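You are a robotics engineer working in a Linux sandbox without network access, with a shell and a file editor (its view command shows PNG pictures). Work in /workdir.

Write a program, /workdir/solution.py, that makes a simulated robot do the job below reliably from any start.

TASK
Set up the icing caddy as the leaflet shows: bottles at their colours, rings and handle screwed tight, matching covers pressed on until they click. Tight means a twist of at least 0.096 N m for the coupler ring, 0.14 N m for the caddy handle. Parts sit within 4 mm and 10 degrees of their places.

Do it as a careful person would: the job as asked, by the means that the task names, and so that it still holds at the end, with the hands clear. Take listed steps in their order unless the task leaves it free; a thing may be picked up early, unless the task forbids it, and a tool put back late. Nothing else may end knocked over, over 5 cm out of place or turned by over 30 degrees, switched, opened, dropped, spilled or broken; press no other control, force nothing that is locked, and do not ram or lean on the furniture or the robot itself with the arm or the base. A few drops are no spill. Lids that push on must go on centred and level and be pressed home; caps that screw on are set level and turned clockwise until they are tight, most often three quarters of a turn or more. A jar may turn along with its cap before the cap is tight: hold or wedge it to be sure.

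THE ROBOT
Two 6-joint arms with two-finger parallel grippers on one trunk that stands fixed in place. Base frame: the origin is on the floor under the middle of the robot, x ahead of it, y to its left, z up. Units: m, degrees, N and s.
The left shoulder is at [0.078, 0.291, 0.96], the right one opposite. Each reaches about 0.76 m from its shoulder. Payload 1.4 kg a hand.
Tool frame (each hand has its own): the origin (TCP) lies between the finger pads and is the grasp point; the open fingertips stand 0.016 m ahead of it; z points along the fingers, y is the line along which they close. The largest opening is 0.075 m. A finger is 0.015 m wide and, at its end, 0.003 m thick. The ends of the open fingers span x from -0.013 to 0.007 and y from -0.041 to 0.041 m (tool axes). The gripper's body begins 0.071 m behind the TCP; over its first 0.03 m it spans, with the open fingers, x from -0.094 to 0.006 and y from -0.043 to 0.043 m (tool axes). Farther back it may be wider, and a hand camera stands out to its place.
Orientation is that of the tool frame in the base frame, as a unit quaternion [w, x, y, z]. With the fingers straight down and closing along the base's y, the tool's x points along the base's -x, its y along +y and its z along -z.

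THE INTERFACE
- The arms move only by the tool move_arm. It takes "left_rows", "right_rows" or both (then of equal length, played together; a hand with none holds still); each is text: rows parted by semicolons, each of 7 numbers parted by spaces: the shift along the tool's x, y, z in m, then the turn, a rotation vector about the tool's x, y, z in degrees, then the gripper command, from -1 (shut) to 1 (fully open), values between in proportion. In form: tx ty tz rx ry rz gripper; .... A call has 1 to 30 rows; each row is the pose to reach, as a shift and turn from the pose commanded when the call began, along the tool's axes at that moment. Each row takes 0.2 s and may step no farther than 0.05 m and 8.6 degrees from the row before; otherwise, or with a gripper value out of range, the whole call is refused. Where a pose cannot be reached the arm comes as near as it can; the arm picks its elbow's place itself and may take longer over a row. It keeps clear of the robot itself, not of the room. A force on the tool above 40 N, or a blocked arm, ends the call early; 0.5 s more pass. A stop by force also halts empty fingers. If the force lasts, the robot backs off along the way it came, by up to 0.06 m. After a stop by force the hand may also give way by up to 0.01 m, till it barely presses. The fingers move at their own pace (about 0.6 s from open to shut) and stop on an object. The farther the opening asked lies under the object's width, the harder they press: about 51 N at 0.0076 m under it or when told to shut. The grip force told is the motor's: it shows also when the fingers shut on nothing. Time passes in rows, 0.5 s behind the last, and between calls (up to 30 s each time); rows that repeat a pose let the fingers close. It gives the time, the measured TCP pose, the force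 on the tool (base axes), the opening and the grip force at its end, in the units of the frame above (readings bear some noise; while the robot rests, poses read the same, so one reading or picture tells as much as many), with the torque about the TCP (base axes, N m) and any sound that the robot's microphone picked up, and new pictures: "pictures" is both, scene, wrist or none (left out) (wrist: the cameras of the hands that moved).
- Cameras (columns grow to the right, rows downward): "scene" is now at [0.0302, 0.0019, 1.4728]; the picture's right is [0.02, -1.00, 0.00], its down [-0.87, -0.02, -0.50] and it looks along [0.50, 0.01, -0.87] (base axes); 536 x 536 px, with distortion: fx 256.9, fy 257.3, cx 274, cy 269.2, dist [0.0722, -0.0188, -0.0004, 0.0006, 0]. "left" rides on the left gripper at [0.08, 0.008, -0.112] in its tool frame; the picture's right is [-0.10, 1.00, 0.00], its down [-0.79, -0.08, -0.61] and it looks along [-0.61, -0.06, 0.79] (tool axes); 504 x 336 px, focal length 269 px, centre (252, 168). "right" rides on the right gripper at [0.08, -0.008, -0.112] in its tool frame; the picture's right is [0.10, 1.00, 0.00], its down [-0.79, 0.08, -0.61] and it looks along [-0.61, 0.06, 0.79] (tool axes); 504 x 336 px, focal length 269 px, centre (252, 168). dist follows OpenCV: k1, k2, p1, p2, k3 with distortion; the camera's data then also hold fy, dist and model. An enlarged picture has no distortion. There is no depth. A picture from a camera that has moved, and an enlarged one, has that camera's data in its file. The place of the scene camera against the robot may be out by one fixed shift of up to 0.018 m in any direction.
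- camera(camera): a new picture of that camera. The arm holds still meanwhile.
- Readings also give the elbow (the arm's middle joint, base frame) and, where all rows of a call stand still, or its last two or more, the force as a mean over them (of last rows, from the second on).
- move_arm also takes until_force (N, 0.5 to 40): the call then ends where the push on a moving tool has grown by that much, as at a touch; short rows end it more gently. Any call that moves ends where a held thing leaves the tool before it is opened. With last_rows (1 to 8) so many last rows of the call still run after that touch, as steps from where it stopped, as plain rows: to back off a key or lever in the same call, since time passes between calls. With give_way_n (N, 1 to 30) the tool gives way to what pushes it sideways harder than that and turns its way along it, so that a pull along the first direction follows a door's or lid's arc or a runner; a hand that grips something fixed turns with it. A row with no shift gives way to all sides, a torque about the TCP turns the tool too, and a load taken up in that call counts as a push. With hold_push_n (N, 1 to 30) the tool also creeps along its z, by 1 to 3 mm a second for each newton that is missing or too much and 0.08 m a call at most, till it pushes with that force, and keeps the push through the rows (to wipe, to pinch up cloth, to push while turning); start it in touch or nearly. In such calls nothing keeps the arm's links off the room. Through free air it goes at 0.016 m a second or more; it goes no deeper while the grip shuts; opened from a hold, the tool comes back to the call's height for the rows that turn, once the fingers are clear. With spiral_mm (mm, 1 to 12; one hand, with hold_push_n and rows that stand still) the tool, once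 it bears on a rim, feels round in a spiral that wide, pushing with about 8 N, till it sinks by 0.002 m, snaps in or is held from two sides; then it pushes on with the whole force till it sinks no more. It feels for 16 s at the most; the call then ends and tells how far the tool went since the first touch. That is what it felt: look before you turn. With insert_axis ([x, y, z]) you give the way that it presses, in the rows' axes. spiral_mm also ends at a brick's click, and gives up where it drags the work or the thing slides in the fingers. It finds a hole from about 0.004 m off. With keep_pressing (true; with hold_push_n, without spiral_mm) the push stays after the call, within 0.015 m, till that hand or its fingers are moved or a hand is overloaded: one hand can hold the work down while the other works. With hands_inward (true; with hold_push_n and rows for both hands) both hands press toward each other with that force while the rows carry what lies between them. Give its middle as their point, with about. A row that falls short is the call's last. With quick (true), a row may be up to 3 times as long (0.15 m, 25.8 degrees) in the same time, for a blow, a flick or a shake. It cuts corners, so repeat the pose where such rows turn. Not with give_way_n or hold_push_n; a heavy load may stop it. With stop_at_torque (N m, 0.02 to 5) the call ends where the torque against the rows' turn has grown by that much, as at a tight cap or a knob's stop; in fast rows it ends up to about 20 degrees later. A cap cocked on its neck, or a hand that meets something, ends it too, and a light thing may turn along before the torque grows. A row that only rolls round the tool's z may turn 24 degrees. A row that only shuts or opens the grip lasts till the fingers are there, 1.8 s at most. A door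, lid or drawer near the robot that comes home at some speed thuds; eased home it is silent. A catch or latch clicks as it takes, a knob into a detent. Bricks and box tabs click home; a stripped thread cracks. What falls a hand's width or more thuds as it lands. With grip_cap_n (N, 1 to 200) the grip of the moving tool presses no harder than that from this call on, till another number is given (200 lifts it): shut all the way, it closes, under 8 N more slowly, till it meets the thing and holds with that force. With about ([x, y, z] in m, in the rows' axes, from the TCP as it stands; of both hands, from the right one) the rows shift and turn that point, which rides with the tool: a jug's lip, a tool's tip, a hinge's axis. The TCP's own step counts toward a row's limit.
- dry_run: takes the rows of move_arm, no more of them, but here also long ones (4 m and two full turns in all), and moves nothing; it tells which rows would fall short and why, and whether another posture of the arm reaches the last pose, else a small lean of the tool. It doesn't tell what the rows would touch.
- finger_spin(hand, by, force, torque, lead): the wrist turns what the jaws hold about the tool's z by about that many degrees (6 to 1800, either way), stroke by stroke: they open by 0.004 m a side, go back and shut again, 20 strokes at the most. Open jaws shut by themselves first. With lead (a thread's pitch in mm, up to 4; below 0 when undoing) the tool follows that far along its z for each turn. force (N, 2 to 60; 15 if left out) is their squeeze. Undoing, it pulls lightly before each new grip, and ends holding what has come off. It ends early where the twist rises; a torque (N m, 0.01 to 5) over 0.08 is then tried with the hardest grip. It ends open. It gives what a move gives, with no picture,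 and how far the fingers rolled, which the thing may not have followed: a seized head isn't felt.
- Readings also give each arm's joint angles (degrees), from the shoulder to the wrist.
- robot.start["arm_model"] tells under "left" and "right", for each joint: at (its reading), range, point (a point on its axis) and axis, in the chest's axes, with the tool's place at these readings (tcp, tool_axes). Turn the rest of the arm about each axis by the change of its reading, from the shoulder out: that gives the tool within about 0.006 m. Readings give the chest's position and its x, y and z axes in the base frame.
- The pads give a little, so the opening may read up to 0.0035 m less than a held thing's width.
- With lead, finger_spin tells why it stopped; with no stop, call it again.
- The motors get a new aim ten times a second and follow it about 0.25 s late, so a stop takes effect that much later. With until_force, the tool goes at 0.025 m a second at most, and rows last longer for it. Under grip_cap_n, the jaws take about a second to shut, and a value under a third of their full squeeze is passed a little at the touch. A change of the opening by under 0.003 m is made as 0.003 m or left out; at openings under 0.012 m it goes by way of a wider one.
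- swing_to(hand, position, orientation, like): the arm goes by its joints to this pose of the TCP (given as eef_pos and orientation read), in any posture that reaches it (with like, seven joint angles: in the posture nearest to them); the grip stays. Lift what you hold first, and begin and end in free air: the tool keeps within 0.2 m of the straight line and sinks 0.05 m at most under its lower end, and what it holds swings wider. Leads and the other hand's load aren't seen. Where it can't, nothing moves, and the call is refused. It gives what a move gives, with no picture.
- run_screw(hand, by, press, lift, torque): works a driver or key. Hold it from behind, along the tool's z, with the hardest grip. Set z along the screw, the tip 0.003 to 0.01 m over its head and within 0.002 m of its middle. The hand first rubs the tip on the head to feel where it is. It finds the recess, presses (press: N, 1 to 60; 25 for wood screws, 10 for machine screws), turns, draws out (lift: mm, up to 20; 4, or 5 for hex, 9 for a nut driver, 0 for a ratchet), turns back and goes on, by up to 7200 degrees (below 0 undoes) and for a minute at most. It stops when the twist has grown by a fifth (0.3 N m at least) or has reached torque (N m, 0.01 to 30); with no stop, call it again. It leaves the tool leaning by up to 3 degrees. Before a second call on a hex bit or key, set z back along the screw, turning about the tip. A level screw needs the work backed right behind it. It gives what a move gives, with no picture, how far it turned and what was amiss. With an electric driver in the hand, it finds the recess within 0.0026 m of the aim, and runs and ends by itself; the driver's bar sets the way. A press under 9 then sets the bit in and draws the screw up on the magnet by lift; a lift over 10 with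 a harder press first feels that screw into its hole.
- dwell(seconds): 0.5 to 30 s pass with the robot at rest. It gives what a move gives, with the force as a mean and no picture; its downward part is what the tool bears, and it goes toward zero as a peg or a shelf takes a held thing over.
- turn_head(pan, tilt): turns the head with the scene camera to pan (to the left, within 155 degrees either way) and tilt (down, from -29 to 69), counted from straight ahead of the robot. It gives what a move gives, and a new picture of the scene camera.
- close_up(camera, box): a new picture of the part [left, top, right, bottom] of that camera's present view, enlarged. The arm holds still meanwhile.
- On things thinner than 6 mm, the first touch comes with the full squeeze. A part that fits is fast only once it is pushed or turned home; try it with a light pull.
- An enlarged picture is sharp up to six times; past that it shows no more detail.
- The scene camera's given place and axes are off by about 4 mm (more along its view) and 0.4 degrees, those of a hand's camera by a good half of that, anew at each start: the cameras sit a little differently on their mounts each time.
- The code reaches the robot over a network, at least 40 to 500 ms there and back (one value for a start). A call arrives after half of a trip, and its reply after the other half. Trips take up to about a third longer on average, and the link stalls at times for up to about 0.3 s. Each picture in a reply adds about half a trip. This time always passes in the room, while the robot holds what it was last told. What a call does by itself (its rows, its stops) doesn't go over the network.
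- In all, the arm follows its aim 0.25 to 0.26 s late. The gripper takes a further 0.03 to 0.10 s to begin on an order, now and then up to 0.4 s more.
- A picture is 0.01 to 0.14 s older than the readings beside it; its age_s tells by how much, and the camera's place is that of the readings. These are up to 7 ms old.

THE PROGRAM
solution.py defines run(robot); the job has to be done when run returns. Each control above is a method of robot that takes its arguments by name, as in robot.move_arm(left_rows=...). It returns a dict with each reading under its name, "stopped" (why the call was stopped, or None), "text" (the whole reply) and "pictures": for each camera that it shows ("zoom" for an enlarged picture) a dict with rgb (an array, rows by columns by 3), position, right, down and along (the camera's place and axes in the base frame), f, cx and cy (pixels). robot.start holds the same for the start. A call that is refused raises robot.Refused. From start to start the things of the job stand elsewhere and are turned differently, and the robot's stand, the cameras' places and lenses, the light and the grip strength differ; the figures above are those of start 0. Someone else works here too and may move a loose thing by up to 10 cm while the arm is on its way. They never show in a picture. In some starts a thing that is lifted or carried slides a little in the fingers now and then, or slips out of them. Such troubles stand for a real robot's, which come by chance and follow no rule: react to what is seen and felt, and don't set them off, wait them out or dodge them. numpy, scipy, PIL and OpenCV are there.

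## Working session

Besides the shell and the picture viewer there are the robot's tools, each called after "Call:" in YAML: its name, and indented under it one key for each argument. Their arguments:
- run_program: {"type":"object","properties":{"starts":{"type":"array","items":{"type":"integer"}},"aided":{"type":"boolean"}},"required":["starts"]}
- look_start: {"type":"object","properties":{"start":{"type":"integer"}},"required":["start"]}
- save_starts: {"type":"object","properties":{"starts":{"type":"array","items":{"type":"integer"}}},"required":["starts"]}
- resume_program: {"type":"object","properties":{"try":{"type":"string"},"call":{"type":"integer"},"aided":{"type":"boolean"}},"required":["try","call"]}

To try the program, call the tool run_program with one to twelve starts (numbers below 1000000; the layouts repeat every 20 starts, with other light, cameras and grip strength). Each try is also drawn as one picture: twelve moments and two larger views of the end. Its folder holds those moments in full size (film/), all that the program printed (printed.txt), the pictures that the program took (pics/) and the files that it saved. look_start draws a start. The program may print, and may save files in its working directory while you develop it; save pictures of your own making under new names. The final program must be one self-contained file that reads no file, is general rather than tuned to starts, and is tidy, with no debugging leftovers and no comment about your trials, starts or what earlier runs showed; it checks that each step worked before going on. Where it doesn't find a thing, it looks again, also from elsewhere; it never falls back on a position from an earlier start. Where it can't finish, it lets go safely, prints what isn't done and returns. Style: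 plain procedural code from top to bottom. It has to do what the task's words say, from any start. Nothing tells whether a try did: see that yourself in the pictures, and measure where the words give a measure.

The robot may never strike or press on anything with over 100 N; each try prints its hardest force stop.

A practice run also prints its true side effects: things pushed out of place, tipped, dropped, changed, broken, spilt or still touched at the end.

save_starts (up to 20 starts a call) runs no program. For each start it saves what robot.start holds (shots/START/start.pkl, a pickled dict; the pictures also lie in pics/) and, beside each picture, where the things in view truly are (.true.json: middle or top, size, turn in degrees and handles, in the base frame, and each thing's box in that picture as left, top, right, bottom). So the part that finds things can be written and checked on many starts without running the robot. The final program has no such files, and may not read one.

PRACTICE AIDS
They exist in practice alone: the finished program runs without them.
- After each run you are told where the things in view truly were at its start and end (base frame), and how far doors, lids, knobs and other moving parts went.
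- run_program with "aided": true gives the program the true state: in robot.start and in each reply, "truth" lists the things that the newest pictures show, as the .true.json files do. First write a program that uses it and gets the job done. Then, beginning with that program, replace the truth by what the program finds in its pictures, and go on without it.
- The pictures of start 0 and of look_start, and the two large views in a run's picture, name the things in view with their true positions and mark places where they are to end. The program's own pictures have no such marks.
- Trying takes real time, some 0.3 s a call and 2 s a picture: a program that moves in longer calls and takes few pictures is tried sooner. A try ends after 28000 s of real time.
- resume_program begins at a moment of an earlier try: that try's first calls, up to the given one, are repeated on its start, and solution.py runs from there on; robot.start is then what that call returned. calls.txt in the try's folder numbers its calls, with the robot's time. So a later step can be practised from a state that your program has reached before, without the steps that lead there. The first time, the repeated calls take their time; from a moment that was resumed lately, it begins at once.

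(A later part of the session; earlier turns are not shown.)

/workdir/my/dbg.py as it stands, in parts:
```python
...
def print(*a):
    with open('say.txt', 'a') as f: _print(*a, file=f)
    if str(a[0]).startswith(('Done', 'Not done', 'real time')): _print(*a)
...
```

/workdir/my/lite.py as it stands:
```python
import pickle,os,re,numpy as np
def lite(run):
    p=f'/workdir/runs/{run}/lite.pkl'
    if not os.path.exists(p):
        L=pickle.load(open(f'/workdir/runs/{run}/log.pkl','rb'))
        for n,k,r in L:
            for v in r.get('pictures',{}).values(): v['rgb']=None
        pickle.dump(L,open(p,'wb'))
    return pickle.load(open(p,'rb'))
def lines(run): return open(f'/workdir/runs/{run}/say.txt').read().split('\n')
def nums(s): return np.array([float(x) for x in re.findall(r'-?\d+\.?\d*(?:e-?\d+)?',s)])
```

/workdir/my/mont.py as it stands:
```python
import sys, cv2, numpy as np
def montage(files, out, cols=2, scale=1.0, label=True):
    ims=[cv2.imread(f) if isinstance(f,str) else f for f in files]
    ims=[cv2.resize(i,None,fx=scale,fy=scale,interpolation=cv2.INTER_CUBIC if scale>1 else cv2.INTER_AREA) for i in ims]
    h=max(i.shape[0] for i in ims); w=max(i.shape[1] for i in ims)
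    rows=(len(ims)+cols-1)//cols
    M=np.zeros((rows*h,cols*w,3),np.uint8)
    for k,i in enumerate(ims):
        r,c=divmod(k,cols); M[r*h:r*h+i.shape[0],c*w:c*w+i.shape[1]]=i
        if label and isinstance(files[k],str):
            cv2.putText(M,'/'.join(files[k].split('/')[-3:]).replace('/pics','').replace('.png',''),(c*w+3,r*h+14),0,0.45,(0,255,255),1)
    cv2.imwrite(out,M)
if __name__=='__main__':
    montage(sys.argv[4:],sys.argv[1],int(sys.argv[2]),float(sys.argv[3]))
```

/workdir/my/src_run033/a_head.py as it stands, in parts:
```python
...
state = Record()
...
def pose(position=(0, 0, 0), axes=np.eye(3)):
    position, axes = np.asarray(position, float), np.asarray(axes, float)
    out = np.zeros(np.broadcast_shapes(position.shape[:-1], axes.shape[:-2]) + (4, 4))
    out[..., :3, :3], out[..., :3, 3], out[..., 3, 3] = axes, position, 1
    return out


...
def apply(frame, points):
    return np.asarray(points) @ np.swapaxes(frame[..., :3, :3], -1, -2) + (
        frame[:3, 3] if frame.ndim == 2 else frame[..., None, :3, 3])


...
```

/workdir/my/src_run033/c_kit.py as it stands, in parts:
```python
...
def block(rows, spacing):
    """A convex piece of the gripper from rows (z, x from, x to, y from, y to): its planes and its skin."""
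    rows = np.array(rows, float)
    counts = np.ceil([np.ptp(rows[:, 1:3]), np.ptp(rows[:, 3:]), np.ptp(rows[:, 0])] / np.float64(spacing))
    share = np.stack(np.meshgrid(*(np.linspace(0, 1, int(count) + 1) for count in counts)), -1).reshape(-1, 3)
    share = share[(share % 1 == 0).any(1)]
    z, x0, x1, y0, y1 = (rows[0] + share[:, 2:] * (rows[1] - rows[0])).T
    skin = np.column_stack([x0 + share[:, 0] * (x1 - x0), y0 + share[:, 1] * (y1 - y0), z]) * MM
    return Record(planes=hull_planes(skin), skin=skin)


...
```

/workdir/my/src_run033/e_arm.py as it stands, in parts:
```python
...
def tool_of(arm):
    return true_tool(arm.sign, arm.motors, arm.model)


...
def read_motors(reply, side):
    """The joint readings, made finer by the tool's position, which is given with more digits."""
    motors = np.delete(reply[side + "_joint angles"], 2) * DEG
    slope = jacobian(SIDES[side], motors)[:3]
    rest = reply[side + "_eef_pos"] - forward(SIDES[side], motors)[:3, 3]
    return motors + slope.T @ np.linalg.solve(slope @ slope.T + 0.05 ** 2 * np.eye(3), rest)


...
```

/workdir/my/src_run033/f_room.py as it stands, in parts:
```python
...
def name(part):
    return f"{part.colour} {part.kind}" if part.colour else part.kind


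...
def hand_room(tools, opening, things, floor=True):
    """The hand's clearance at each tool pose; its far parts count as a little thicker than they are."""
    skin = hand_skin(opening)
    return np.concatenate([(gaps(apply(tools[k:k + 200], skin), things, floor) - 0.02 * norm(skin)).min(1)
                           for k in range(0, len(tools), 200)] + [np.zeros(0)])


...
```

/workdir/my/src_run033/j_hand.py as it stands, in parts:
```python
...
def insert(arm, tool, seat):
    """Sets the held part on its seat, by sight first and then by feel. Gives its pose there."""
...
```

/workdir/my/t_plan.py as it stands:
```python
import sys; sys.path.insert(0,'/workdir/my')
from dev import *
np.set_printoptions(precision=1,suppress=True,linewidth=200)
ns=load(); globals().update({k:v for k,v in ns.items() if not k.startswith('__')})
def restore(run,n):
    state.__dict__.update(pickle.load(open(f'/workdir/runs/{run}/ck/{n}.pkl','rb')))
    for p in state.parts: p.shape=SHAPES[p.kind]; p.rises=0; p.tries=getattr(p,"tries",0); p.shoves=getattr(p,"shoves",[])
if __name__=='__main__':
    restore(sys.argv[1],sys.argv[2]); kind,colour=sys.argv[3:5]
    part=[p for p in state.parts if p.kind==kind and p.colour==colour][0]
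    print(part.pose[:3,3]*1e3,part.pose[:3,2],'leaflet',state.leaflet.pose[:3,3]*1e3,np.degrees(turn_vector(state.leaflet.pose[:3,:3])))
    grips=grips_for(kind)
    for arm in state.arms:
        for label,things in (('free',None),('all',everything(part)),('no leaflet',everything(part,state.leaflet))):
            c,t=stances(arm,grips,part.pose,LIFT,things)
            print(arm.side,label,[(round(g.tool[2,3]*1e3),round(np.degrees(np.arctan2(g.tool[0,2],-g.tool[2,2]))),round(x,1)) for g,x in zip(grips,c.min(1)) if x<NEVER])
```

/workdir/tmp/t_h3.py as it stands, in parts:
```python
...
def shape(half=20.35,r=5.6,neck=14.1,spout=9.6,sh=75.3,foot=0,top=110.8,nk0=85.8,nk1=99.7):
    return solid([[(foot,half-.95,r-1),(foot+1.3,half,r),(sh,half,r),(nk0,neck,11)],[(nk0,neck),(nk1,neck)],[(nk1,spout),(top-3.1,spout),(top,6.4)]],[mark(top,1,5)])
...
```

Call:
run_program:
  starts: [40,43,46,47,49,50,51,53,59,55,57,58]

```text
start 40: the program ran to its end; ended at 4103 s after 1651 calls; force stops 0; side effects: none; picture: runs/033_start40/film.png
truly, at the start (base frame, m): red icing bottle middle [0.289, 0.105, 0.774], turned -170.0 degrees; icing tip middle [0.4, -0.177, 0.785], turned 156.0 degrees; yellow icing bottle middle [0.53, 0.21, 0.821], turned -90.0 degrees; icing tip middle [0.638, -0.114, 0.773], turned 88.0 degrees; green icing bottle middle [0.53, 0.13, 0.821], turned -90.0 degrees; icing tip middle [0.321, -0.237, 0.773], turned 104.0 degrees; blue icing bottle middle [0.335, 0.194, 0.809], turned 139.0 degrees; icing tip middle [0.32, -0.324, 0.773], turned 49.0 degrees; tip brush middle [0.53, 0.28, 0.82], turned -90.0 degrees; coupler ring middle [0.485, -0.15, 0.774], turned -90.0 degrees; red tip cover middle [0.602, -0.302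, 0.781], turned 0.0 degrees; coupler ring middle [0.494, -0.2, 0.774], turned 175.0 degrees; yellow tip cover middle [0.586, -0.16, 0.781], turned 103.0 degrees; coupler ring middle [0.485, -0.27, 0.774], turned -90.0 degrees; green tip cover middle [0.555, -0.33, 0.786], turned -90.0 degrees; coupler ring middle [0.485, -0.33, 0.774], turned -90.0 degrees
truly, at the end (base frame, m): red icing bottle middle [0.516, 0.022, 0.829], turned 178.0 degrees; yellow icing bottle middle [0.516, -0.062, 0.829], turned -92.0 degrees; icing tip middle [0.432, -0.062, 0.893], turned 96.0 degrees; green icing bottle middle [0.432, 0.022, 0.829], turned 179.0 degrees; blue icing bottle middle [0.432, -0.062, 0.829], turned -3.0 degrees; tip brush middle [0.406, -0.02, 0.828], turned -135.0 degrees; coupler ring middle [0.516, 0.022, 0.87], turned -62.0 degrees; red tip cover middle [0.516, 0.022, 0.899], turned 150.0 degrees; coupler ring middle [0.432, -0.062, 0.87], turned -126.0 degrees; yellow tip cover middle [0.515, -0.063, 0.899], turned -167.0 degrees; coupler ring middle [0.516, -0.062, 0.87], turned -15.0 degrees; green tip cover middle [0.432, 0.022, 0.899], turned -45.0 degrees; coupler ring middle [0.432, 0.022, 0.87], turned -3.0 degrees; blue tip cover middle [0.432, -0.062, 0.899], turned -68.0 degrees; caddy handle middle [0.474, -0.02, 0.88], turned 134.0 degrees
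Done.
real time 8402 robot 7739 calls 1652 sim 4102.9

start 43: the program ran to its end; ended at 635 s after 376 calls; force stops 0; side effects: none; picture: runs/033_start43/film.png
truly, at the start (base frame, m): red icing bottle middle [0.425, 0.13, 0.821], turned -90.0 degrees; icing tip middle [0.415, -0.15, 0.785], turned -90.0 degrees; yellow icing bottle middle [0.731, 0.248, 0.774], turned 153.0 degrees; icing tip middle [0.392, -0.282, 0.785], turned 8.0 degrees; green icing bottle middle [0.67, 0.073, 0.796], turned 77.0 degrees; icing tip middle [0.343, -0.263, 0.773], turned 157.0 degrees; blue icing bottle middle [0.425, 0.21, 0.821], turned -90.0 degrees; icing tip middle [0.324, -0.196, 0.773], turned 178.0 degrees; coupler ring middle [0.485, -0.15, 0.774], turned -90.0 degrees; red tip cover middle [0.575, -0.272, 0.781], turned 92.0 degrees; coupler ring middle [0.501, -0.207, 0.774], turned -24.0 degrees; yellow tip cover middle [0.663, -0.096, 0.77], turned -53.0 degrees; coupler ring middle [0.46, -0.268, 0.774], turned -17.0 degrees; green tip cover middle [0.555, -0.33, 0.786], turned -90.0 degrees; coupler ring middle [0.485, -0.33, 0.774], turned -90.0 degrees; blue tip cover middle [0.6, -0.191, 0.781], turned -78.0 degrees
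truly, at the end (base frame, m): red icing bottle middle [0.516, 0.023, 0.829], turned -90.0 degrees; icing tip middle [0.415, -0.15, 0.785], turned -90.0 degrees; yellow icing bottle middle [0.793, 0.254, 0.774], turned -179.0 degrees; icing tip middle [0.392, -0.282, 0.785], turned 8.0 degrees; green icing bottle middle [0.432, 0.023, 0.829], turned 0.0 degrees; icing tip middle [0.343, -0.263, 0.773], turned 157.0 degrees; blue icing bottle middle [0.432, -0.063, 0.829], turned -90.0 degrees; icing tip middle [0.324, -0.196, 0.773], turned 178.0 degrees; tip brush middle [0.407, -0.02, 0.828], turned -106.0 degrees; coupler ring middle [0.485, -0.15, 0.774], turned -90.0 degrees; red tip cover middle [0.575, -0.272, 0.781], turned 92.0 degrees; coupler ring middle [0.501, -0.207, 0.774], turned -24.0 degrees; yellow tip cover middle [0.663, -0.096, 0.77], turned -53.0 degrees; coupler ring middle [0.46, -0.268, 0.774], turned -17.0 degrees; green tip cover middle [0.555, -0.33, 0.786], turned -90.0 degrees; coupler ring middle [0.485, -0.33, 0.774], turned -90.0 degrees
Not done: bottle at yellow, tip at red, tip at yellow, tip at green, tip at blue, ring at red, ring at yellow, ring at green, ring at blue, cover at red, cover at yellow, cover at green, cover at blue, handle
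real time 1405 robot 899 calls 377 sim 604.1

start 46: the program ran to its end; ended at 3269 s after 1486 calls; force stops 0; side effects: none; picture: runs/033_start46/film.png
truly, at the start (base frame, m): red icing bottle middle [0.425, 0.08, 0.821], turned -90.0 degrees; icing tip middle [0.34, 0.053, 0.764], turned 100.0 degrees; yellow icing bottle middle [0.53, 0.16, 0.821], turned -90.0 degrees; icing tip middle [0.394, -0.36, 0.785], turned -89.0 degrees; green icing bottle middle [0.53, 0.08, 0.821], turned -90.0 degrees; icing tip middle [0.357, -0.292, 0.773], turned 100.0 degrees; blue icing bottle middle [0.288, 0.215, 0.774], turned -180.0 degrees; icing tip middle [0.331, -0.246, 0.773], turned -59.0 degrees; coupler ring middle [0.485, -0.2, 0.774], turned -90.0 degrees; red tip cover middle [0.643, -0.326, 0.769], turned -175.0 degrees; coupler ring middle [0.485, -0.26, 0.774], turned -90.0 degrees; yellow tip cover middle [0.587, -0.196, 0.781], turned 55.0 degrees; coupler ring middle [0.485, -0.32, 0.774], turned -90.0 degrees; green tip cover middle [0.577, -0.346, 0.781], turned -41.0 degrees; coupler ring middle [0.485, -0.38, 0.774], turned -90.0 degrees; blue tip cover middle [0.544, -0.29, 0.781], turned -61.0 degrees
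truly, at the end (base frame, m): red icing bottle middle [0.516, -0.028, 0.829], turned -91.0 degrees; icing tip middle [0.432, -0.113, 0.893], turned -168.0 degrees; yellow icing bottle middle [0.516, -0.113, 0.829], turned -3.0 degrees; green icing bottle middle [0.432, -0.028, 0.829], turned 177.0 degrees; blue icing bottle middle [0.432, -0.112, 0.829], turned -92.0 degrees; tip brush middle [0.406, -0.07, 0.828], turned -106.0 degrees; coupler ring middle [0.516, -0.113, 0.87], turned -33.0 degrees; red tip cover middle [0.516, -0.028, 0.899], turned 156.0 degrees; coupler ring middle [0.432, -0.112, 0.87], turned -18.0 degrees; yellow tip cover middle [0.515, -0.113, 0.899], turned -90.0 degrees; coupler ring middle [0.432, -0.028, 0.87], turned -18.0 degrees; green tip cover middle [0.432, -0.027, 0.899], turned 150.0 degrees; coupler ring middle [0.516, -0.028, 0.87], turned -1.0 degrees; blue tip cover middle [0.432, -0.113, 0.899], turned 80.0 degrees; caddy handle middle [0.474, -0.07, 0.88], turned -150.0 degrees
Done.
real time 6769 robot 6235 calls 1487 sim 3269.2

start 47: the program ran to its end; ended at 3488 s after 1523 calls; force stops 0; side effects: none; picture: runs/033_start47/film.png
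truly, at the start (base frame, m): red icing bottle middle [0.353, 0.148, 0.809], turned -90.0 degrees; icing tip middle [0.437, -0.131, 0.785], turned -6.0 degrees; yellow icing bottle middle [0.53, 0.26, 0.821], turned -90.0 degrees; icing tip middle [0.322, -0.203, 0.773], turned -29.0 degrees; green icing bottle middle [0.53, 0.18, 0.821], turned -90.0 degrees; icing tip middle [0.685, -0.211, 0.764], turned -67.0 degrees; blue icing bottle middle [0.345, 0.218, 0.809], turned -175.0 degrees; icing tip middle [0.415, -0.28, 0.785], turned -90.0 degrees; coupler ring middle [0.485, -0.1, 0.774], turned -90.0 degrees; red tip cover middle [0.555, -0.22, 0.786], turned -90.0 degrees; coupler ring middle [0.485, -0.16, 0.774], turned -90.0 degrees; yellow tip cover middle [0.607, -0.125, 0.781], turned 0.0 degrees; coupler ring middle [0.44, -0.219, 0.774], turned 159.0 degrees; green tip cover middle [0.555, -0.28, 0.786], turned -90.0 degrees; coupler ring middle [0.485, -0.28, 0.774], turned -90.0 degrees; blue tip cover middle [0.555, -0.16, 0.786], turned -90.0 degrees
truly, at the end (base frame, m): red icing bottle middle [0.515, 0.071, 0.829], turned -1.0 degrees; icing tip middle [0.432, 0.072, 0.893], turned 13.0 degrees; yellow icing bottle middle [0.516, -0.012, 0.829], turned -93.0 degrees; green icing bottle middle [0.431, 0.072, 0.829], turned 179.0 degrees; blue icing bottle middle [0.431, -0.012, 0.829], turned 179.0 degrees; tip brush middle [0.406, 0.031, 0.828], turned -133.0 degrees; coupler ring middle [0.431, -0.012, 0.87], turned -32.0 degrees; red tip cover middle [0.515, 0.072, 0.899], turned -63.0 degrees; coupler ring middle [0.431, 0.072, 0.87], turned -17.0 degrees; yellow tip cover middle [0.515, -0.012, 0.899], turned -91.0 degrees; coupler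 ring middle [0.515, 0.071, 0.87], turned 179.0 degrees; green tip cover middle [0.432, 0.072, 0.899], turned -46.0 degrees; coupler ring middle [0.516, -0.012, 0.87], turned -17.0 degrees; blue tip cover middle [0.431, -0.012, 0.899], turned -61.0 degrees; caddy handle middle [0.474, 0.03, 0.88], turned -179.0 degrees
Done.
real time 7538 robot 6994 calls 1524 sim 3487.4

start 49: the program ran to its end; ended at 3247 s after 1422 calls; force stops 0; side effects: none; picture: runs/033_start49/film.png
truly, at the start (base frame, m): red icing bottle middle [0.354, 0.109, 0.809], turned -94.0 degrees; icing tip middle [0.387, -0.146, 0.785], turned 1.0 degrees; yellow icing bottle middle [0.53, 0.21, 0.821], turned -90.0 degrees; icing tip middle [0.359, -0.251, 0.773], turned -129.0 degrees; green icing bottle middle [0.53, 0.13, 0.821], turned -90.0 degrees; icing tip middle [0.59, -0.139, 0.785], turned 5.0 degrees; blue icing bottle middle [0.355, 0.184, 0.809], turned -8.0 degrees; icing tip middle [0.386, -0.19, 0.785], turned 120.0 degrees; coupler ring middle [0.485, -0.15, 0.774], turned -90.0 degrees; red tip cover middle [0.68, -0.223, 0.769], turned -146.0 degrees; coupler ring middle [0.485, -0.21, 0.774], turned -90.0 degrees; yellow tip cover middle [0.644, -0.142, 0.769], turned 18.0 degrees; coupler ring middle [0.485, -0.27, 0.774], turned -90.0 degrees; green tip cover middle [0.562, -0.306, 0.781], turned -94.0 degrees; coupler ring middle [0.485, -0.33, 0.774], turned -90.0 degrees; blue tip cover middle [0.567, -0.22, 0.781], turned 108.0 degrees
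truly, at the end (base frame, m): red icing bottle middle [0.516, 0.021, 0.829], turned 177.0 degrees; icing tip middle [0.433, 0.021, 0.893], turned 27.0 degrees; yellow icing bottle middle [0.516, -0.062, 0.829], turned -92.0 degrees; green icing bottle middle [0.432, 0.021, 0.829], turned 178.0 degrees; blue icing bottle middle [0.433, -0.062, 0.829], turned -3.0 degrees; icing tip middle [0.516, -0.063, 0.893], turned 88.0 degrees; tip brush middle [0.406, -0.02, 0.828], turned -137.0 degrees; coupler ring middle [0.516, 0.021, 0.87], turned -62.0 degrees; red tip cover middle [0.516, 0.021, 0.899], turned 120.0 degrees; coupler ring middle [0.433, -0.062, 0.87], turned -33.0 degrees; yellow tip cover middle [0.516, -0.063, 0.899], turned 141.0 degrees; coupler ring middle [0.516, -0.062, 0.87], turned -16.0 degrees; green tip cover middle [0.433, 0.021, 0.899], turned -109.0 degrees; coupler ring middle [0.432, 0.021, 0.87], turned -3.0 degrees; blue tip cover middle [0.433, -0.062, 0.899], turned -123.0 degrees; caddy handle middle [0.474, -0.02, 0.88], turned 136.0 degrees
Done.
real time 6671 robot 6127 calls 1423 sim 3246.5

start 50: the program ran to its end; ended at 3362 s after 1585 calls; force stops 0; side effects: none; picture: runs/033_start50/film.png
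truly, at the start (base frame, m): red icing bottle middle [0.297, 0.113, 0.774], turned 88.0 degrees; icing tip middle [0.395, -0.141, 0.785], turned 124.0 degrees; yellow icing bottle middle [0.53, 0.21, 0.821], turned -90.0 degrees; icing tip middle [0.401, -0.217, 0.785], turned 135.0 degrees; green icing bottle middle [0.53, 0.13, 0.821], turned -90.0 degrees; icing tip middle [0.611, -0.287, 0.785], turned -29.0 degrees; blue icing bottle middle [0.277, 0.235, 0.774], turned -105.0 degrees; icing tip middle [0.316, -0.341, 0.773], turned -12.0 degrees; tip brush middle [0.53, 0.28, 0.82], turned -90.0 degrees; coupler ring middle [0.485, -0.15, 0.774], turned -90.0 degrees; red tip cover middle [0.543, -0.256, 0.781], turned -92.0 degrees; coupler ring middle [0.485, -0.21, 0.774], turned -90.0 degrees; yellow tip cover middle [0.619, -0.078, 0.781], turned 0.0 degrees; coupler ring middle [0.485, -0.27, 0.774], turned -90.0 degrees; green tip cover middle [0.555, -0.33, 0.786], turned -90.0 degrees; coupler ring middle [0.485, -0.33, 0.774], turned -90.0 degrees
truly, at the end (base frame, m): red icing bottle middle [0.516, 0.021, 0.829], turned 89.0 degrees; icing tip middle [0.516, 0.021, 0.893], turned 137.0 degrees; yellow icing bottle middle [0.516, -0.063, 0.829], turned -93.0 degrees; icing tip middle [0.516, -0.063, 0.893], turned 150.0 degrees; green icing bottle middle [0.431, 0.021, 0.829], turned 179.0 degrees; blue icing bottle middle [0.432, -0.062, 0.829], turned 178.0 degrees; tip brush middle [0.406, -0.02, 0.828], turned -135.0 degrees; coupler ring middle [0.432, -0.062, 0.87], turned -31.0 degrees; red tip cover middle [0.516, 0.021, 0.899], turned -164.0 degrees; coupler ring middle [0.431, 0.021, 0.87], turned -15.0 degrees; yellow tip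 cover middle [0.516, -0.063, 0.899], turned -76.0 degrees; coupler ring middle [0.516, -0.063, 0.87], turned -17.0 degrees; green tip cover middle [0.432, 0.02, 0.899], turned -44.0 degrees; coupler ring middle [0.516, 0.021, 0.87], turned -16.0 degrees; blue tip cover middle [0.432, -0.062, 0.899], turned -119.0 degrees; caddy handle middle [0.474, -0.021, 0.88], turned 108.0 degrees
Done.
real time 7230 robot 6614 calls 1586 sim 3361.5

start 51: the program ran to its end; ended at 3665 s after 1549 calls; force stops 0; side effects: none; picture: runs/033_start51/film.png
truly, at the start (base frame, m): red icing bottle middle [0.352, 0.09, 0.809], turned 56.0 degrees; icing tip middle [0.359, -0.194, 0.773], turned 134.0 degrees; yellow icing bottle middle [0.53, 0.16, 0.821], turned -90.0 degrees; icing tip middle [0.538, -0.313, 0.785], turned 123.0 degrees; green icing bottle middle [0.53, 0.08, 0.821], turned -90.0 degrees; icing tip middle [0.334, -0.284, 0.764], turned -112.0 degrees; blue icing bottle middle [0.283, 0.181, 0.774], turned 177.0 degrees; icing tip middle [0.346, -0.326, 0.773], turned -179.0 degrees; tip brush middle [0.53, 0.23, 0.82], turned -90.0 degrees; coupler ring middle [0.485, -0.2, 0.774], turned -90.0 degrees; red tip cover middle [0.652, -0.345, 0.769], turned 103.0 degrees; coupler ring middle [0.485, -0.26, 0.774], turned -90.0 degrees; yellow tip cover middle [0.601, -0.116, 0.781], turned 40.0 degrees; coupler ring middle [0.485, -0.32, 0.774], turned -90.0 degrees; green tip cover middle [0.555, -0.38, 0.786], turned -90.0 degrees; coupler ring middle [0.485, -0.38, 0.774], turned -90.0 degrees
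truly, at the end (base frame, m): red icing bottle middle [0.515, -0.028, 0.829], turned 0.0 degrees; yellow icing bottle middle [0.516, -0.113, 0.829], turned -3.0 degrees; green icing bottle middle [0.431, -0.029, 0.829], turned 179.0 degrees; blue icing bottle middle [0.431, -0.113, 0.829], turned -91.0 degrees; tip brush middle [0.405, -0.071, 0.828], turned -105.0 degrees; coupler ring middle [0.515, -0.028, 0.87], turned -45.0 degrees; red tip cover middle [0.515, -0.027, 0.899], turned 131.0 degrees; coupler ring middle [0.516, -0.113, 0.87], turned -18.0 degrees; yellow tip cover middle [0.516, -0.113, 0.899], turned -64.0 degrees; coupler ring middle [0.431, -0.029, 0.87], turned -15.0 degrees; green tip cover middle [0.432, -0.03, 0.899], turned -46.0 degrees; coupler ring middle [0.431, -0.113, 0.87], turned -8.0 degrees; blue tip cover middle [0.432, -0.113, 0.899], turned -90.0 degrees; caddy handle middle [0.474, -0.071, 0.88], turned -120.0 degrees
Done.
real time 7637 robot 7046 calls 1550 sim 3665.1

start 53: the program ran to its end; ended at 3124 s after 1435 calls; force stops 0; side effects: none; picture: runs/033_start53/film.png
truly, at the start (base frame, m): red icing bottle middle [0.425, 0.13, 0.821], turned -90.0 degrees; icing tip middle [0.333, -0.18, 0.764], turned 81.0 degrees; yellow icing bottle middle [0.53, 0.21, 0.821], turned -90.0 degrees; icing tip middle [0.605, -0.218, 0.785], turned -83.0 degrees; green icing bottle middle [0.53, 0.13, 0.821], turned -90.0 degrees; icing tip middle [0.427, -0.204, 0.785], turned 9.0 degrees; blue icing bottle middle [0.33, 0.209, 0.809], turned 104.0 degrees; icing tip middle [0.34, -0.243, 0.773], turned -142.0 degrees; coupler ring middle [0.485, -0.15, 0.774], turned -90.0 degrees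; red tip cover middle [0.555, -0.27, 0.786], turned -90.0 degrees; coupler ring middle [0.485, -0.21, 0.774], turned -90.0 degrees; yellow tip cover middle [0.593, -0.121, 0.781], turned -168.0 degrees; coupler ring middle [0.485, -0.27, 0.774], turned -90.0 degrees; green tip cover middle [0.604, -0.292, 0.781], turned 73.0 degrees; coupler ring middle [0.485, -0.33, 0.774], turned -90.0 degrees; blue tip cover middle [0.545, -0.182, 0.781], turned -77.0 degrees
truly, at the end (base frame, m): red icing bottle middle [0.515, 0.021, 0.829], turned -91.0 degrees; icing tip middle [0.432, -0.063, 0.893], turned -3.0 degrees; yellow icing bottle middle [0.515, -0.063, 0.829], turned -92.0 degrees; icing tip middle [0.432, 0.021, 0.893], turned -58.0 degrees; green icing bottle middle [0.432, 0.021, 0.829], turned 178.0 degrees; icing tip middle [0.516, -0.063, 0.893], turned 43.0 degrees; blue icing bottle middle [0.431, -0.063, 0.829], turned 89.0 degrees; tip brush middle [0.407, -0.02, 0.828], turned -105.0 degrees; coupler ring middle [0.515, -0.063, 0.87], turned -46.0 degrees; red tip cover middle [0.515, 0.021, 0.899], turned -59.0 degrees; coupler ring middle [0.431, -0.063, 0.87], turned -31.0 degrees; yellow tip cover middle [0.516, -0.063, 0.899], turned -150.0 degrees; coupler ring middle [0.432, 0.021, 0.87], turned -2.0 degrees; green tip cover middle [0.432, 0.021, 0.899], turned -134.0 degrees; coupler ring middle [0.515, 0.021, 0.87], turned -15.0 degrees; blue tip cover middle [0.432, -0.063, 0.899], turned -88.0 degrees
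Done.
real time 6770 robot 6237 calls 1436 sim 3123.4

start 59: the program ran to its end; ended at 2959 s after 1428 calls; force stops 0; side effects: none; picture: runs/033_start59/film.png
truly, at the start (base frame, m): red icing bottle middle [0.425, 0.13, 0.821], turned -90.0 degrees; icing tip middle [0.34, -0.154, 0.764], turned 102.0 degrees; yellow icing bottle middle [0.53, 0.21, 0.821], turned -90.0 degrees; icing tip middle [0.645, -0.077, 0.773], turned 92.0 degrees; green icing bottle middle [0.648, 0.122, 0.809], turned 80.0 degrees; icing tip middle [0.415, -0.27, 0.785], turned -90.0 degrees; blue icing bottle middle [0.425, 0.21, 0.821], turned -90.0 degrees; icing tip middle [0.342, -0.266, 0.773], turned -134.0 degrees; tip brush middle [0.53, 0.28, 0.82], turned -90.0 degrees; coupler ring middle [0.485, -0.15, 0.774], turned -90.0 degrees; red tip cover middle [0.647, -0.247, 0.769], turned 118.0 degrees; coupler ring middle [0.505, -0.22, 0.774], turned 93.0 degrees; yellow tip cover middle [0.654, -0.188, 0.769], turned -109.0 degrees; coupler ring middle [0.485, -0.27, 0.774], turned -90.0 degrees; green tip cover middle [0.555, -0.33, 0.786], turned -90.0 degrees; coupler ring middle [0.485, -0.33, 0.774], turned -90.0 degrees
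truly, at the end (base frame, m): red icing bottle middle [0.516, 0.021, 0.829], turned -92.0 degrees; yellow icing bottle middle [0.516, -0.063, 0.829], turned -93.0 degrees; icing tip middle [0.431, 0.02, 0.893], turned 103.0 degrees; green icing bottle middle [0.432, 0.021, 0.829], turned -2.0 degrees; blue icing bottle middle [0.431, -0.063, 0.829], turned 179.0 degrees; tip brush middle [0.406, -0.02, 0.828], turned -106.0 degrees; coupler ring middle [0.516, 0.021, 0.87], turned -62.0 degrees; red tip cover middle [0.516, 0.021, 0.899], turned 179.0 degrees; coupler ring middle [0.432, 0.021, 0.87], turned 164.0 degrees; yellow tip cover middle [0.515, -0.063, 0.899], turned -125.0 degrees; coupler ring middle [0.431, -0.063, 0.87], turned -61.0 degrees; green tip cover middle [0.431, 0.02, 0.899], turned -44.0 degrees; coupler ring middle [0.516, -0.063, 0.87], turned -30.0 degrees; blue tip cover middle [0.431, -0.063, 0.899], turned -75.0 degrees; caddy handle middle [0.474, -0.021, 0.88], turned -150.0 degrees
Done.
real time 6320 robot 5789 calls 1429 sim 2958.8

start 55: the program ran to its end; ended at 4327 s after 1902 calls; force stops 0; side effects: none; picture: runs/033_start55/film.png
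truly, at the start (base frame, m): red icing bottle middle [0.425, 0.13, 0.821], turned -90.0 degrees; icing tip middle [0.355, -0.067, 0.773], turned -166.0 degrees; yellow icing bottle middle [0.53, 0.21, 0.821], turned -90.0 degrees; icing tip middle [0.653, -0.065, 0.773], turned -50.0 degrees; green icing bottle middle [0.53, 0.13, 0.821], turned -90.0 degrees; icing tip middle [0.382, -0.228, 0.785], turned -43.0 degrees; blue icing bottle middle [0.425, 0.21, 0.821], turned -90.0 degrees; icing tip middle [0.607, -0.196, 0.785], turned 121.0 degrees; coupler ring middle [0.485, -0.15, 0.774], turned -90.0 degrees; red tip cover middle [0.78, -0.277, 0.77], turned 167.0 degrees; coupler ring middle [0.485, -0.21, 0.774], turned -90.0 degrees; yellow tip cover middle [0.555, -0.15, 0.786], turned -90.0 degrees; coupler ring middle [0.485, -0.27, 0.774], turned -90.0 degrees; green tip cover middle [0.558, -0.292, 0.781], turned 166.0 degrees; coupler ring middle [0.485, -0.33, 0.774], turned -90.0 degrees; blue tip cover middle [0.535, -0.235, 0.781], turned -104.0 degrees
truly, at the end (base frame, m): red icing bottle middle [0.517, 0.022, 0.829], turned -94.0 degrees; icing tip middle [0.432, -0.063, 0.893], turned 161.0 degrees; yellow icing bottle middle [0.516, -0.063, 0.829], turned -91.0 degrees; green icing bottle middle [0.433, 0.022, 0.829], turned 178.0 degrees; icing tip middle [0.517, 0.022, 0.893], turned -6.0 degrees; blue icing bottle middle [0.433, -0.062, 0.829], turned 177.0 degrees; icing tip middle [0.515, -0.063, 0.893], turned 129.0 degrees; tip brush middle [0.407, -0.02, 0.828], turned -135.0 degrees; coupler ring middle [0.433, -0.062, 0.87], turned -78.0 degrees; red tip cover middle [0.806, -0.283, 0.77], turned 166.0 degrees; coupler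 ring middle [0.433, 0.022, 0.87], turned -92.0 degrees; yellow tip cover middle [0.515, -0.063, 0.899], turned -75.0 degrees; coupler ring middle [0.517, 0.022, 0.87], turned -33.0 degrees; green tip cover middle [0.433, 0.021, 0.899], turned -134.0 degrees; coupler ring middle [0.516, -0.063, 0.87], turned -31.0 degrees; blue tip cover middle [0.432, -0.063, 0.899], turned 115.0 degrees
Not done: cover at red, handle
real time 7013 robot 6350 calls 1903 sim 4326.8

start 57: the program ran to its end; ended at 3871 s after 1404 calls; force stops 0; side effects: none; picture: runs/033_start57/film.png
truly, at the start (base frame, m): red icing bottle middle [0.425, 0.23, 0.821], turned -90.0 degrees; icing tip middle [0.35, 0.148, 0.773], turned -29.0 degrees; yellow icing bottle middle [0.645, 0.293, 0.809], turned 102.0 degrees; icing tip middle [0.333, -0.149, 0.773], turned 98.0 degrees; green icing bottle middle [0.6, 0.159, 0.821], turned 0.0 degrees; icing tip middle [0.556, -0.04, 0.785], turned -4.0 degrees; blue icing bottle middle [0.425, 0.31, 0.821], turned -90.0 degrees; icing tip middle [0.618, -0.209, 0.785], turned -21.0 degrees; tip brush middle [0.53, 0.38, 0.82], turned -90.0 degrees; coupler ring middle [0.485, -0.05, 0.774], turned -90.0 degrees; red tip cover middle [0.544, -0.178, 0.781], turned -84.0 degrees; coupler ring middle [0.485, -0.11, 0.774], turned -90.0 degrees; yellow tip cover middle [0.699, -0.036, 0.769], turned -177.0 degrees; coupler ring middle [0.485, -0.17, 0.774], turned -90.0 degrees; green tip cover middle [0.555, -0.23, 0.786], turned -90.0 degrees; coupler ring middle [0.485, -0.23, 0.774], turned -90.0 degrees
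truly, at the end (base frame, m): red icing bottle middle [0.516, 0.123, 0.829], turned -90.0 degrees; icing tip middle [0.516, 0.038, 0.893], turned -60.0 degrees; yellow icing bottle middle [0.516, 0.038, 0.829], turned 90.0 degrees; icing tip middle [0.515, 0.123, 0.893], turned 143.0 degrees; green icing bottle middle [0.433, 0.121, 0.829], turned -90.0 degrees; icing tip middle [0.433, 0.121, 0.893], turned 26.0 degrees; blue icing bottle middle [0.434, 0.038, 0.829], turned -90.0 degrees; icing tip middle [0.426, 0.033, 0.897], turned 10.0 degrees; tip brush middle [0.407, 0.08, 0.828], turned -179.0 degrees; coupler ring middle [0.485, -0.05, 0.774], turned -90.0 degrees; red tip cover middle [0.544, -0.178, 0.782], turned 50.0 degrees; coupler ring middle [0.485, -0.11, 0.774], turned -90.0 degrees; yellow tip cover middle [0.699, -0.036, 0.769], turned -177.0 degrees; coupler ring middle [0.485, -0.17, 0.774], turned -90.0 degrees; green tip cover middle [0.555, -0.23, 0.786], turned -90.0 degrees; coupler ring middle [0.485, -0.23, 0.774], turned -90.0 degrees
Not done: tip at blue, ring at red, ring at yellow, ring at green, ring at blue, cover at red, cover at yellow, cover at green, cover at blue, handle
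real time 5195 robot 4042 calls 1405 sim 3871.3

start 58: the program ran to its end; ended at 3201 s after 1527 calls; force stops 0; side effects: none; picture: runs/033_start58/film.png
truly, at the start (base frame, m): red icing bottle middle [0.425, 0.03, 0.821], turned -90.0 degrees; icing tip middle [0.415, -0.25, 0.785], turned -90.0 degrees; yellow icing bottle middle [0.53, 0.11, 0.821], turned -90.0 degrees; icing tip middle [0.66, -0.236, 0.764], turned 71.0 degrees; green icing bottle middle [0.53, 0.03, 0.821], turned -90.0 degrees; icing tip middle [0.329, -0.293, 0.773], turned 177.0 degrees; blue icing bottle middle [0.31, 0.098, 0.809], turned -159.0 degrees; icing tip middle [0.641, -0.309, 0.773], turned 30.0 degrees; tip brush middle [0.53, 0.18, 0.82], turned -90.0 degrees; coupler ring middle [0.485, -0.25, 0.774], turned -90.0 degrees; red tip cover middle [0.552, -0.353, 0.781], turned -84.0 degrees; coupler ring middle [0.456, -0.313, 0.774], turned -48.0 degrees; yellow tip cover middle [0.597, -0.181, 0.781], turned 171.0 degrees; coupler ring middle [0.485, -0.37, 0.774], turned -90.0 degrees; green tip cover middle [0.555, -0.43, 0.786], turned -90.0 degrees; coupler ring middle [0.485, -0.43, 0.774], turned -90.0 degrees
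truly, at the end (base frame, m): red icing bottle middle [0.516, -0.078, 0.829], turned -92.0 degrees; icing tip middle [0.516, -0.163, 0.893], turned -88.0 degrees; yellow icing bottle middle [0.516, -0.162, 0.829], turned -91.0 degrees; green icing bottle middle [0.432, -0.08, 0.829], turned 180.0 degrees; blue icing bottle middle [0.431, -0.162, 0.829], turned 179.0 degrees; icing tip middle [0.431, -0.08, 0.893], turned 65.0 degrees; tip brush middle [0.406, -0.12, 0.828], turned -120.0 degrees; coupler ring middle [0.516, -0.162, 0.87], turned -46.0 degrees; red tip cover middle [0.516, -0.079, 0.899], turned 135.0 degrees; coupler ring middle [0.516, -0.078, 0.87], turned 27.0 degrees; yellow tip cover middle [0.516, -0.163, 0.899], turned 151.0 degrees; coupler ring middle [0.432, -0.08, 0.87], turned 0.0 degrees; green tip cover middle [0.431, -0.08, 0.899], turned -45.0 degrees; coupler ring middle [0.431, -0.162, 0.87], turned -1.0 degrees; blue tip cover middle [0.432, -0.162, 0.899], turned 126.0 degrees; caddy handle middle [0.474, -0.121, 0.88], turned 105.0 degrees
Done.
real time 6599 robot 6054 calls 1528 sim 3201.1
```

```bash
cd /workdir; grep -vE "caddy|reach [0-9]|twist|lower|TRUTH" runs/033_start43/say.txt | sed 's/np.float64//g' | cut -c1-190 | sed -n '/bottle yellow/,$p' | head -60
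```

```text
=== CHECKPOINT 99 bottle yellow t 278
[108] PLAN yellow bottle left 140 11.0 2 [ 5. 76. 39. 13. 92.  6.] [  6.  20. 142.   9.  40. -80.]
[112]   part yellow bottle 0.34 149 [2.71 5.   6.49] [ 3.45 -0.76  0.64]
Setback: the yellow bottle is not where it was.
=== CHECKPOINT 112 bottle yellow t 296
[126] search yellow bottle 0.45 (array([0.83, 0.25, 0.78]), (90.0))
Setback: neither a grip nor a push reaches the yellow bottle.
=== CHECKPOINT 126 bottle yellow t 302
Setback: neither a grip nor a push reaches the yellow bottle.
=== CHECKPOINT 133 bottle yellow t 302
Setback: neither a grip nor a push reaches the yellow bottle.
=== CHECKPOINT 140 bottle yellow t 302
Setback: neither a grip nor a push reaches the yellow bottle.
=== CHECKPOINT 147 bottle red t 302
[154] PLAN red bottle left 30 3.3 1 [ 27.  25. 113.  13. 102.  22.] [ 33.  53.  62.  37. 106.  29.]
[157]   part red bottle 0.71 256 [-0.34  0.17  0.84] [-0.12 -0.15  2.67]
[160]   width 39.4 41.0
[163]   held 0.64 181 [-0.48 -1.06  2.37] [-0.43  1.18  0.08]
[163]   seat 0.66 156 [-0.31  0.37 -0.59]
[166]   held 0.66 183 [ 0.04 -0.21  0.03] [ 0.17  0.01 -0.14]
[166]   seat 0.69 153 [ 0.95 -0.79  0.05]
[174]   seat 0.69 169 [ 0.86  0.07 -0.58]
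[174]   sits left 0.69 203 [-1.02  1.18  0.75] 0.6
=== CHECKPOINT 174 bottle blue t 377
[184] PLAN blue bottle right 50 4.8 1 [ 48.  59.  59.  19.  60. -29.] [ 19.  30. 106.  21.  43. -61.]
[188]   part blue bottle 0.66 208 [1.47 2.6  1.88] [0.33 0.03 1.81]
[191]   width 39.4 41.0
[195]   held 0.71 182 [-0.15 -0.11  1.28] [ 0.17 -1.3  -0.05]
[195]   seat 0.62 166 [-0.26  2.11 -0.01]
[198]   held 0.7 178 [-0.11  0.02  0.06] [ 0.01  0.05 -0.07]
[198]   seat 0.65 192 [0.53 1.85 0.5 ]
[206]   seat 0.69 272 [ 0.55  0.59 -0.04]
[206]   sits right 0.7 157 [-0.57 -3.54  0.66] 0.8
[209]   seat 0.76 389 [ 0.03  0.04 -0.16]
[209]   sits scene 0.72 193 [-0.92 -0.93  0.94] 0.3
=== CHECKPOINT 209 bottle green t 457
[218] PLAN green bottle left 120 9.6 2 [21. 64. 61. -1. 93.  6.] [ 26.  17. 136.  11.  63. -61.]
[222]   part green bottle 0.68 169 [-1.12  1.46  0.31] [ 3.21 -1.2   0.69]
[226]   width 39.4 41.0
[230]   held 0.65 154 [ 0.91 -0.96 -0.33] [-0.31  0.04 -0.23]
[232]   put [ 0.34 -0.36  1.72]
=== CHECKPOINT 236 bottle green t 513
[246] PLAN green bottle left 60 5.6 1 [ 48.  52.  88.  65. 105. -40.] [ 22.  37. 104.   4.  36. -52.]
[250]   part green bottle 0.72 189 [-2.87 -0.15  0.68] [ 0.54 -2.91 -0.49]
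[254]   width 39.8 41.0
[258]   held 0.68 153 [-2.38 -1.52  3.51] [-0.86 -1.32 -0.13]
[258]   seat 0.68 151 [ 0.41  0.34 -0.1 ]
[261]   held 0.7 153 [-0.02 -0.    0.05] [-0.04 -0.01 -0.06]
[261]   seat 0.69 165 [-0.1  -0.2  -0.23]
[269]   seat 0.7 184 [-0.37  0.83 -0.66]
[269]   sits left 0.7 131 [-0.57  0.91  0.43] 1.8
=== CHECKPOINT 269 bottle yellow t 595
Setback: neither a grip nor a push reaches the yellow bottle.
=== CHECKPOINT 278 bottle yellow t 604
Setback: neither a grip nor a push reaches the yellow bottle.
=== CHECKPOINT 285 bottle yellow t 604
Setback: neither a grip nor a push reaches the yellow bottle.
=== CHECKPOINT 292 bottle yellow t 604
Setback: neither a grip nor a push reaches the yellow bottle.
=== CHECKPOINT 299 bottle yellow t 604
```

```bash
cd /workdir && grep -E "red cover|Setback|STOP|heard|cover red" runs/033_start55/say.txt | sed 's/np.float64//g' | cut -c1-170 | sed -n '/cover red/,$p' | uniq | head -60
```

```text
=== CHECKPOINT 1025 cover red t 2043
Setback: no grip reaches the red cover yet.
=== CHECKPOINT 1031 cover red t 2049
Setback: no grip reaches the red cover yet.
=== CHECKPOINT 1035 cover red t 2049
Setback: no grip reaches the red cover yet.
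=== CHECKPOINT 1039 cover red t 2049
Setback: no grip reaches the red cover yet.
=== CHECKPOINT 1043 cover red t 2049
Setback: no grip reaches the red cover yet.
  [1074] heard snap
Setback: the green cover lies the other way round.
  [1132] heard snap
Setback: the fingers did not get the blue cover.
  [1181] heard snap
=== CHECKPOINT 1185 cover red t 2413
[1190] SHOVE red cover [((18.0), 'right', [-83.0, 0.0], 803), ((19.1), 'right', [-72.0, -42.0], 803), ((21.9), 'right', [-58.0, 0.0], 803), ((22.6), 'right', [-50.0, -29.
[1194]   part red cover 0.64 86 [ 8.17 -3.22 -3.77] [-0.76  0.13 -2.46]
=== CHECKPOINT 1199 cover red t 2456
[1203] check red cover 0.0 0.71
[1210] search red cover 0.18 False
[1213] around red cover 0
[1217] around red cover 0
[1220] around red cover 0
[1223] around red cover 0.13
[1228] around red cover 0.13
[1231] around red cover 0.13
[1234] around red cover 0.13
[1237] around red cover 0.16
[1240] around red cover 0.16
[1243] around red cover 0.16
[1247] around red cover 0.16
[1250] around red cover 0.16
Setback: the red cover was not found.
=== CHECKPOINT 1250 cover red t 2588
[1260] search red cover 0.19 False
[1263] around red cover 0
[1267] around red cover 0
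[1270] around red cover 0
[1273] around red cover 0.13
[1278] around red cover 0.13
[1281] around red cover 0.13
[1284] around red cover 0.18
[1287] around red cover 0.18
[1290] around red cover 0.18
[1293] around red cover 0.18
[1297] around red cover 0.18
[1300] around red cover 0.18
Setback: the red cover was not found.
=== CHECKPOINT 1300 cover red t 2722
[1310] search red cover 0.19 False
[1313] around red cover 0
[1317] around red cover 0
[1320] around red cover 0
[1323] around red cover 0.13
[1328] around red cover 0.13
[1331] around red cover 0.13
[1334] around red cover 0.13
[1337] around red cover 0.14
[1340] around red cover 0.14
```

```bash
cd /workdir; grep -E "yellow bottle" runs/033_start43/say.txt | head -4 | sed 's/np.float64//g' | cut -c1-160; sed -n 106,114p runs/033_start43/calls.txt | cut -c1-140; ls runs/033_start43/dbg | head -8; python3 my/mont.py tmp/m.png 2 0.8 runs/033_start43/dbg/0112_part.jpg $(ls runs/033_start43/film/11_*) ; python3 - <<'E'
import sys; sys.path.insert(0,'/workdir/my')
from t_plan import *
from lite import lite
restore('033_start43',99); L=lite('033_start43'); arm=state.arms[0]; part=[p for p in state.parts if name(p)=='yellow bottle'][0]
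print('believed',apply(part.pose,part.shape.middle)*1e3,part.pose[:3,2].round(2))
for n in range(106,113):
    nm,k,r=L[n]
    if 'left_eef_pos' in r:
        arm.motors=read_motors(r,'left'); T=tool_of(arm); print(n,nm,T[:3,3]*1e3,r['left_contact_force'],r.get('heard'),'room',(hand_room(T[None],r['left_gripper_width'],[part],False)*1e3))
E
```

```text
[15] search yellow bottle 0.63 (array([0.69, 0.25, 0.78]), (89.0))
[108] PLAN yellow bottle left 140 11.0 2 [ 5. 76. 39. 13. 92.  6.] [  6.  20. 142.   9.  40. -80.]
[112]   part yellow bottle 0.34 149 [2.71 5.   6.49] [ 3.45 -0.76  0.64]
Setback: the yellow bottle is not where it was.
106 285.0 s close_up
107 285.4 s close_up
108 285.6 s close_up
109 288.1 s move_arm
110 292.1 s move_arm
111 296.1 s move_arm
112 296.2 s close_up
113 300.3 s move_arm
114 301.9 s move_arm
0083_part.jpg
0083_part.pkl
0089_seat.jpg
0089_seat.pkl
0093_seat.jpg
0093_seat.pkl
0099_seat.jpg
0099_seat.pkl
believed [745.9 249.4 780.8] [1. 0. 0.]
109 move_arm [ 328.5  408.6 1208.3] [-0.6, 0.3, 0.1] None room [25.6]
110 move_arm [653.  305.7 931.6] [-2.3, -0.3, 1.0] None room [25.6]
111 move_arm [675.8 252.1 831.1] [0.4, -0.2, -0.4] None room [21.]
```

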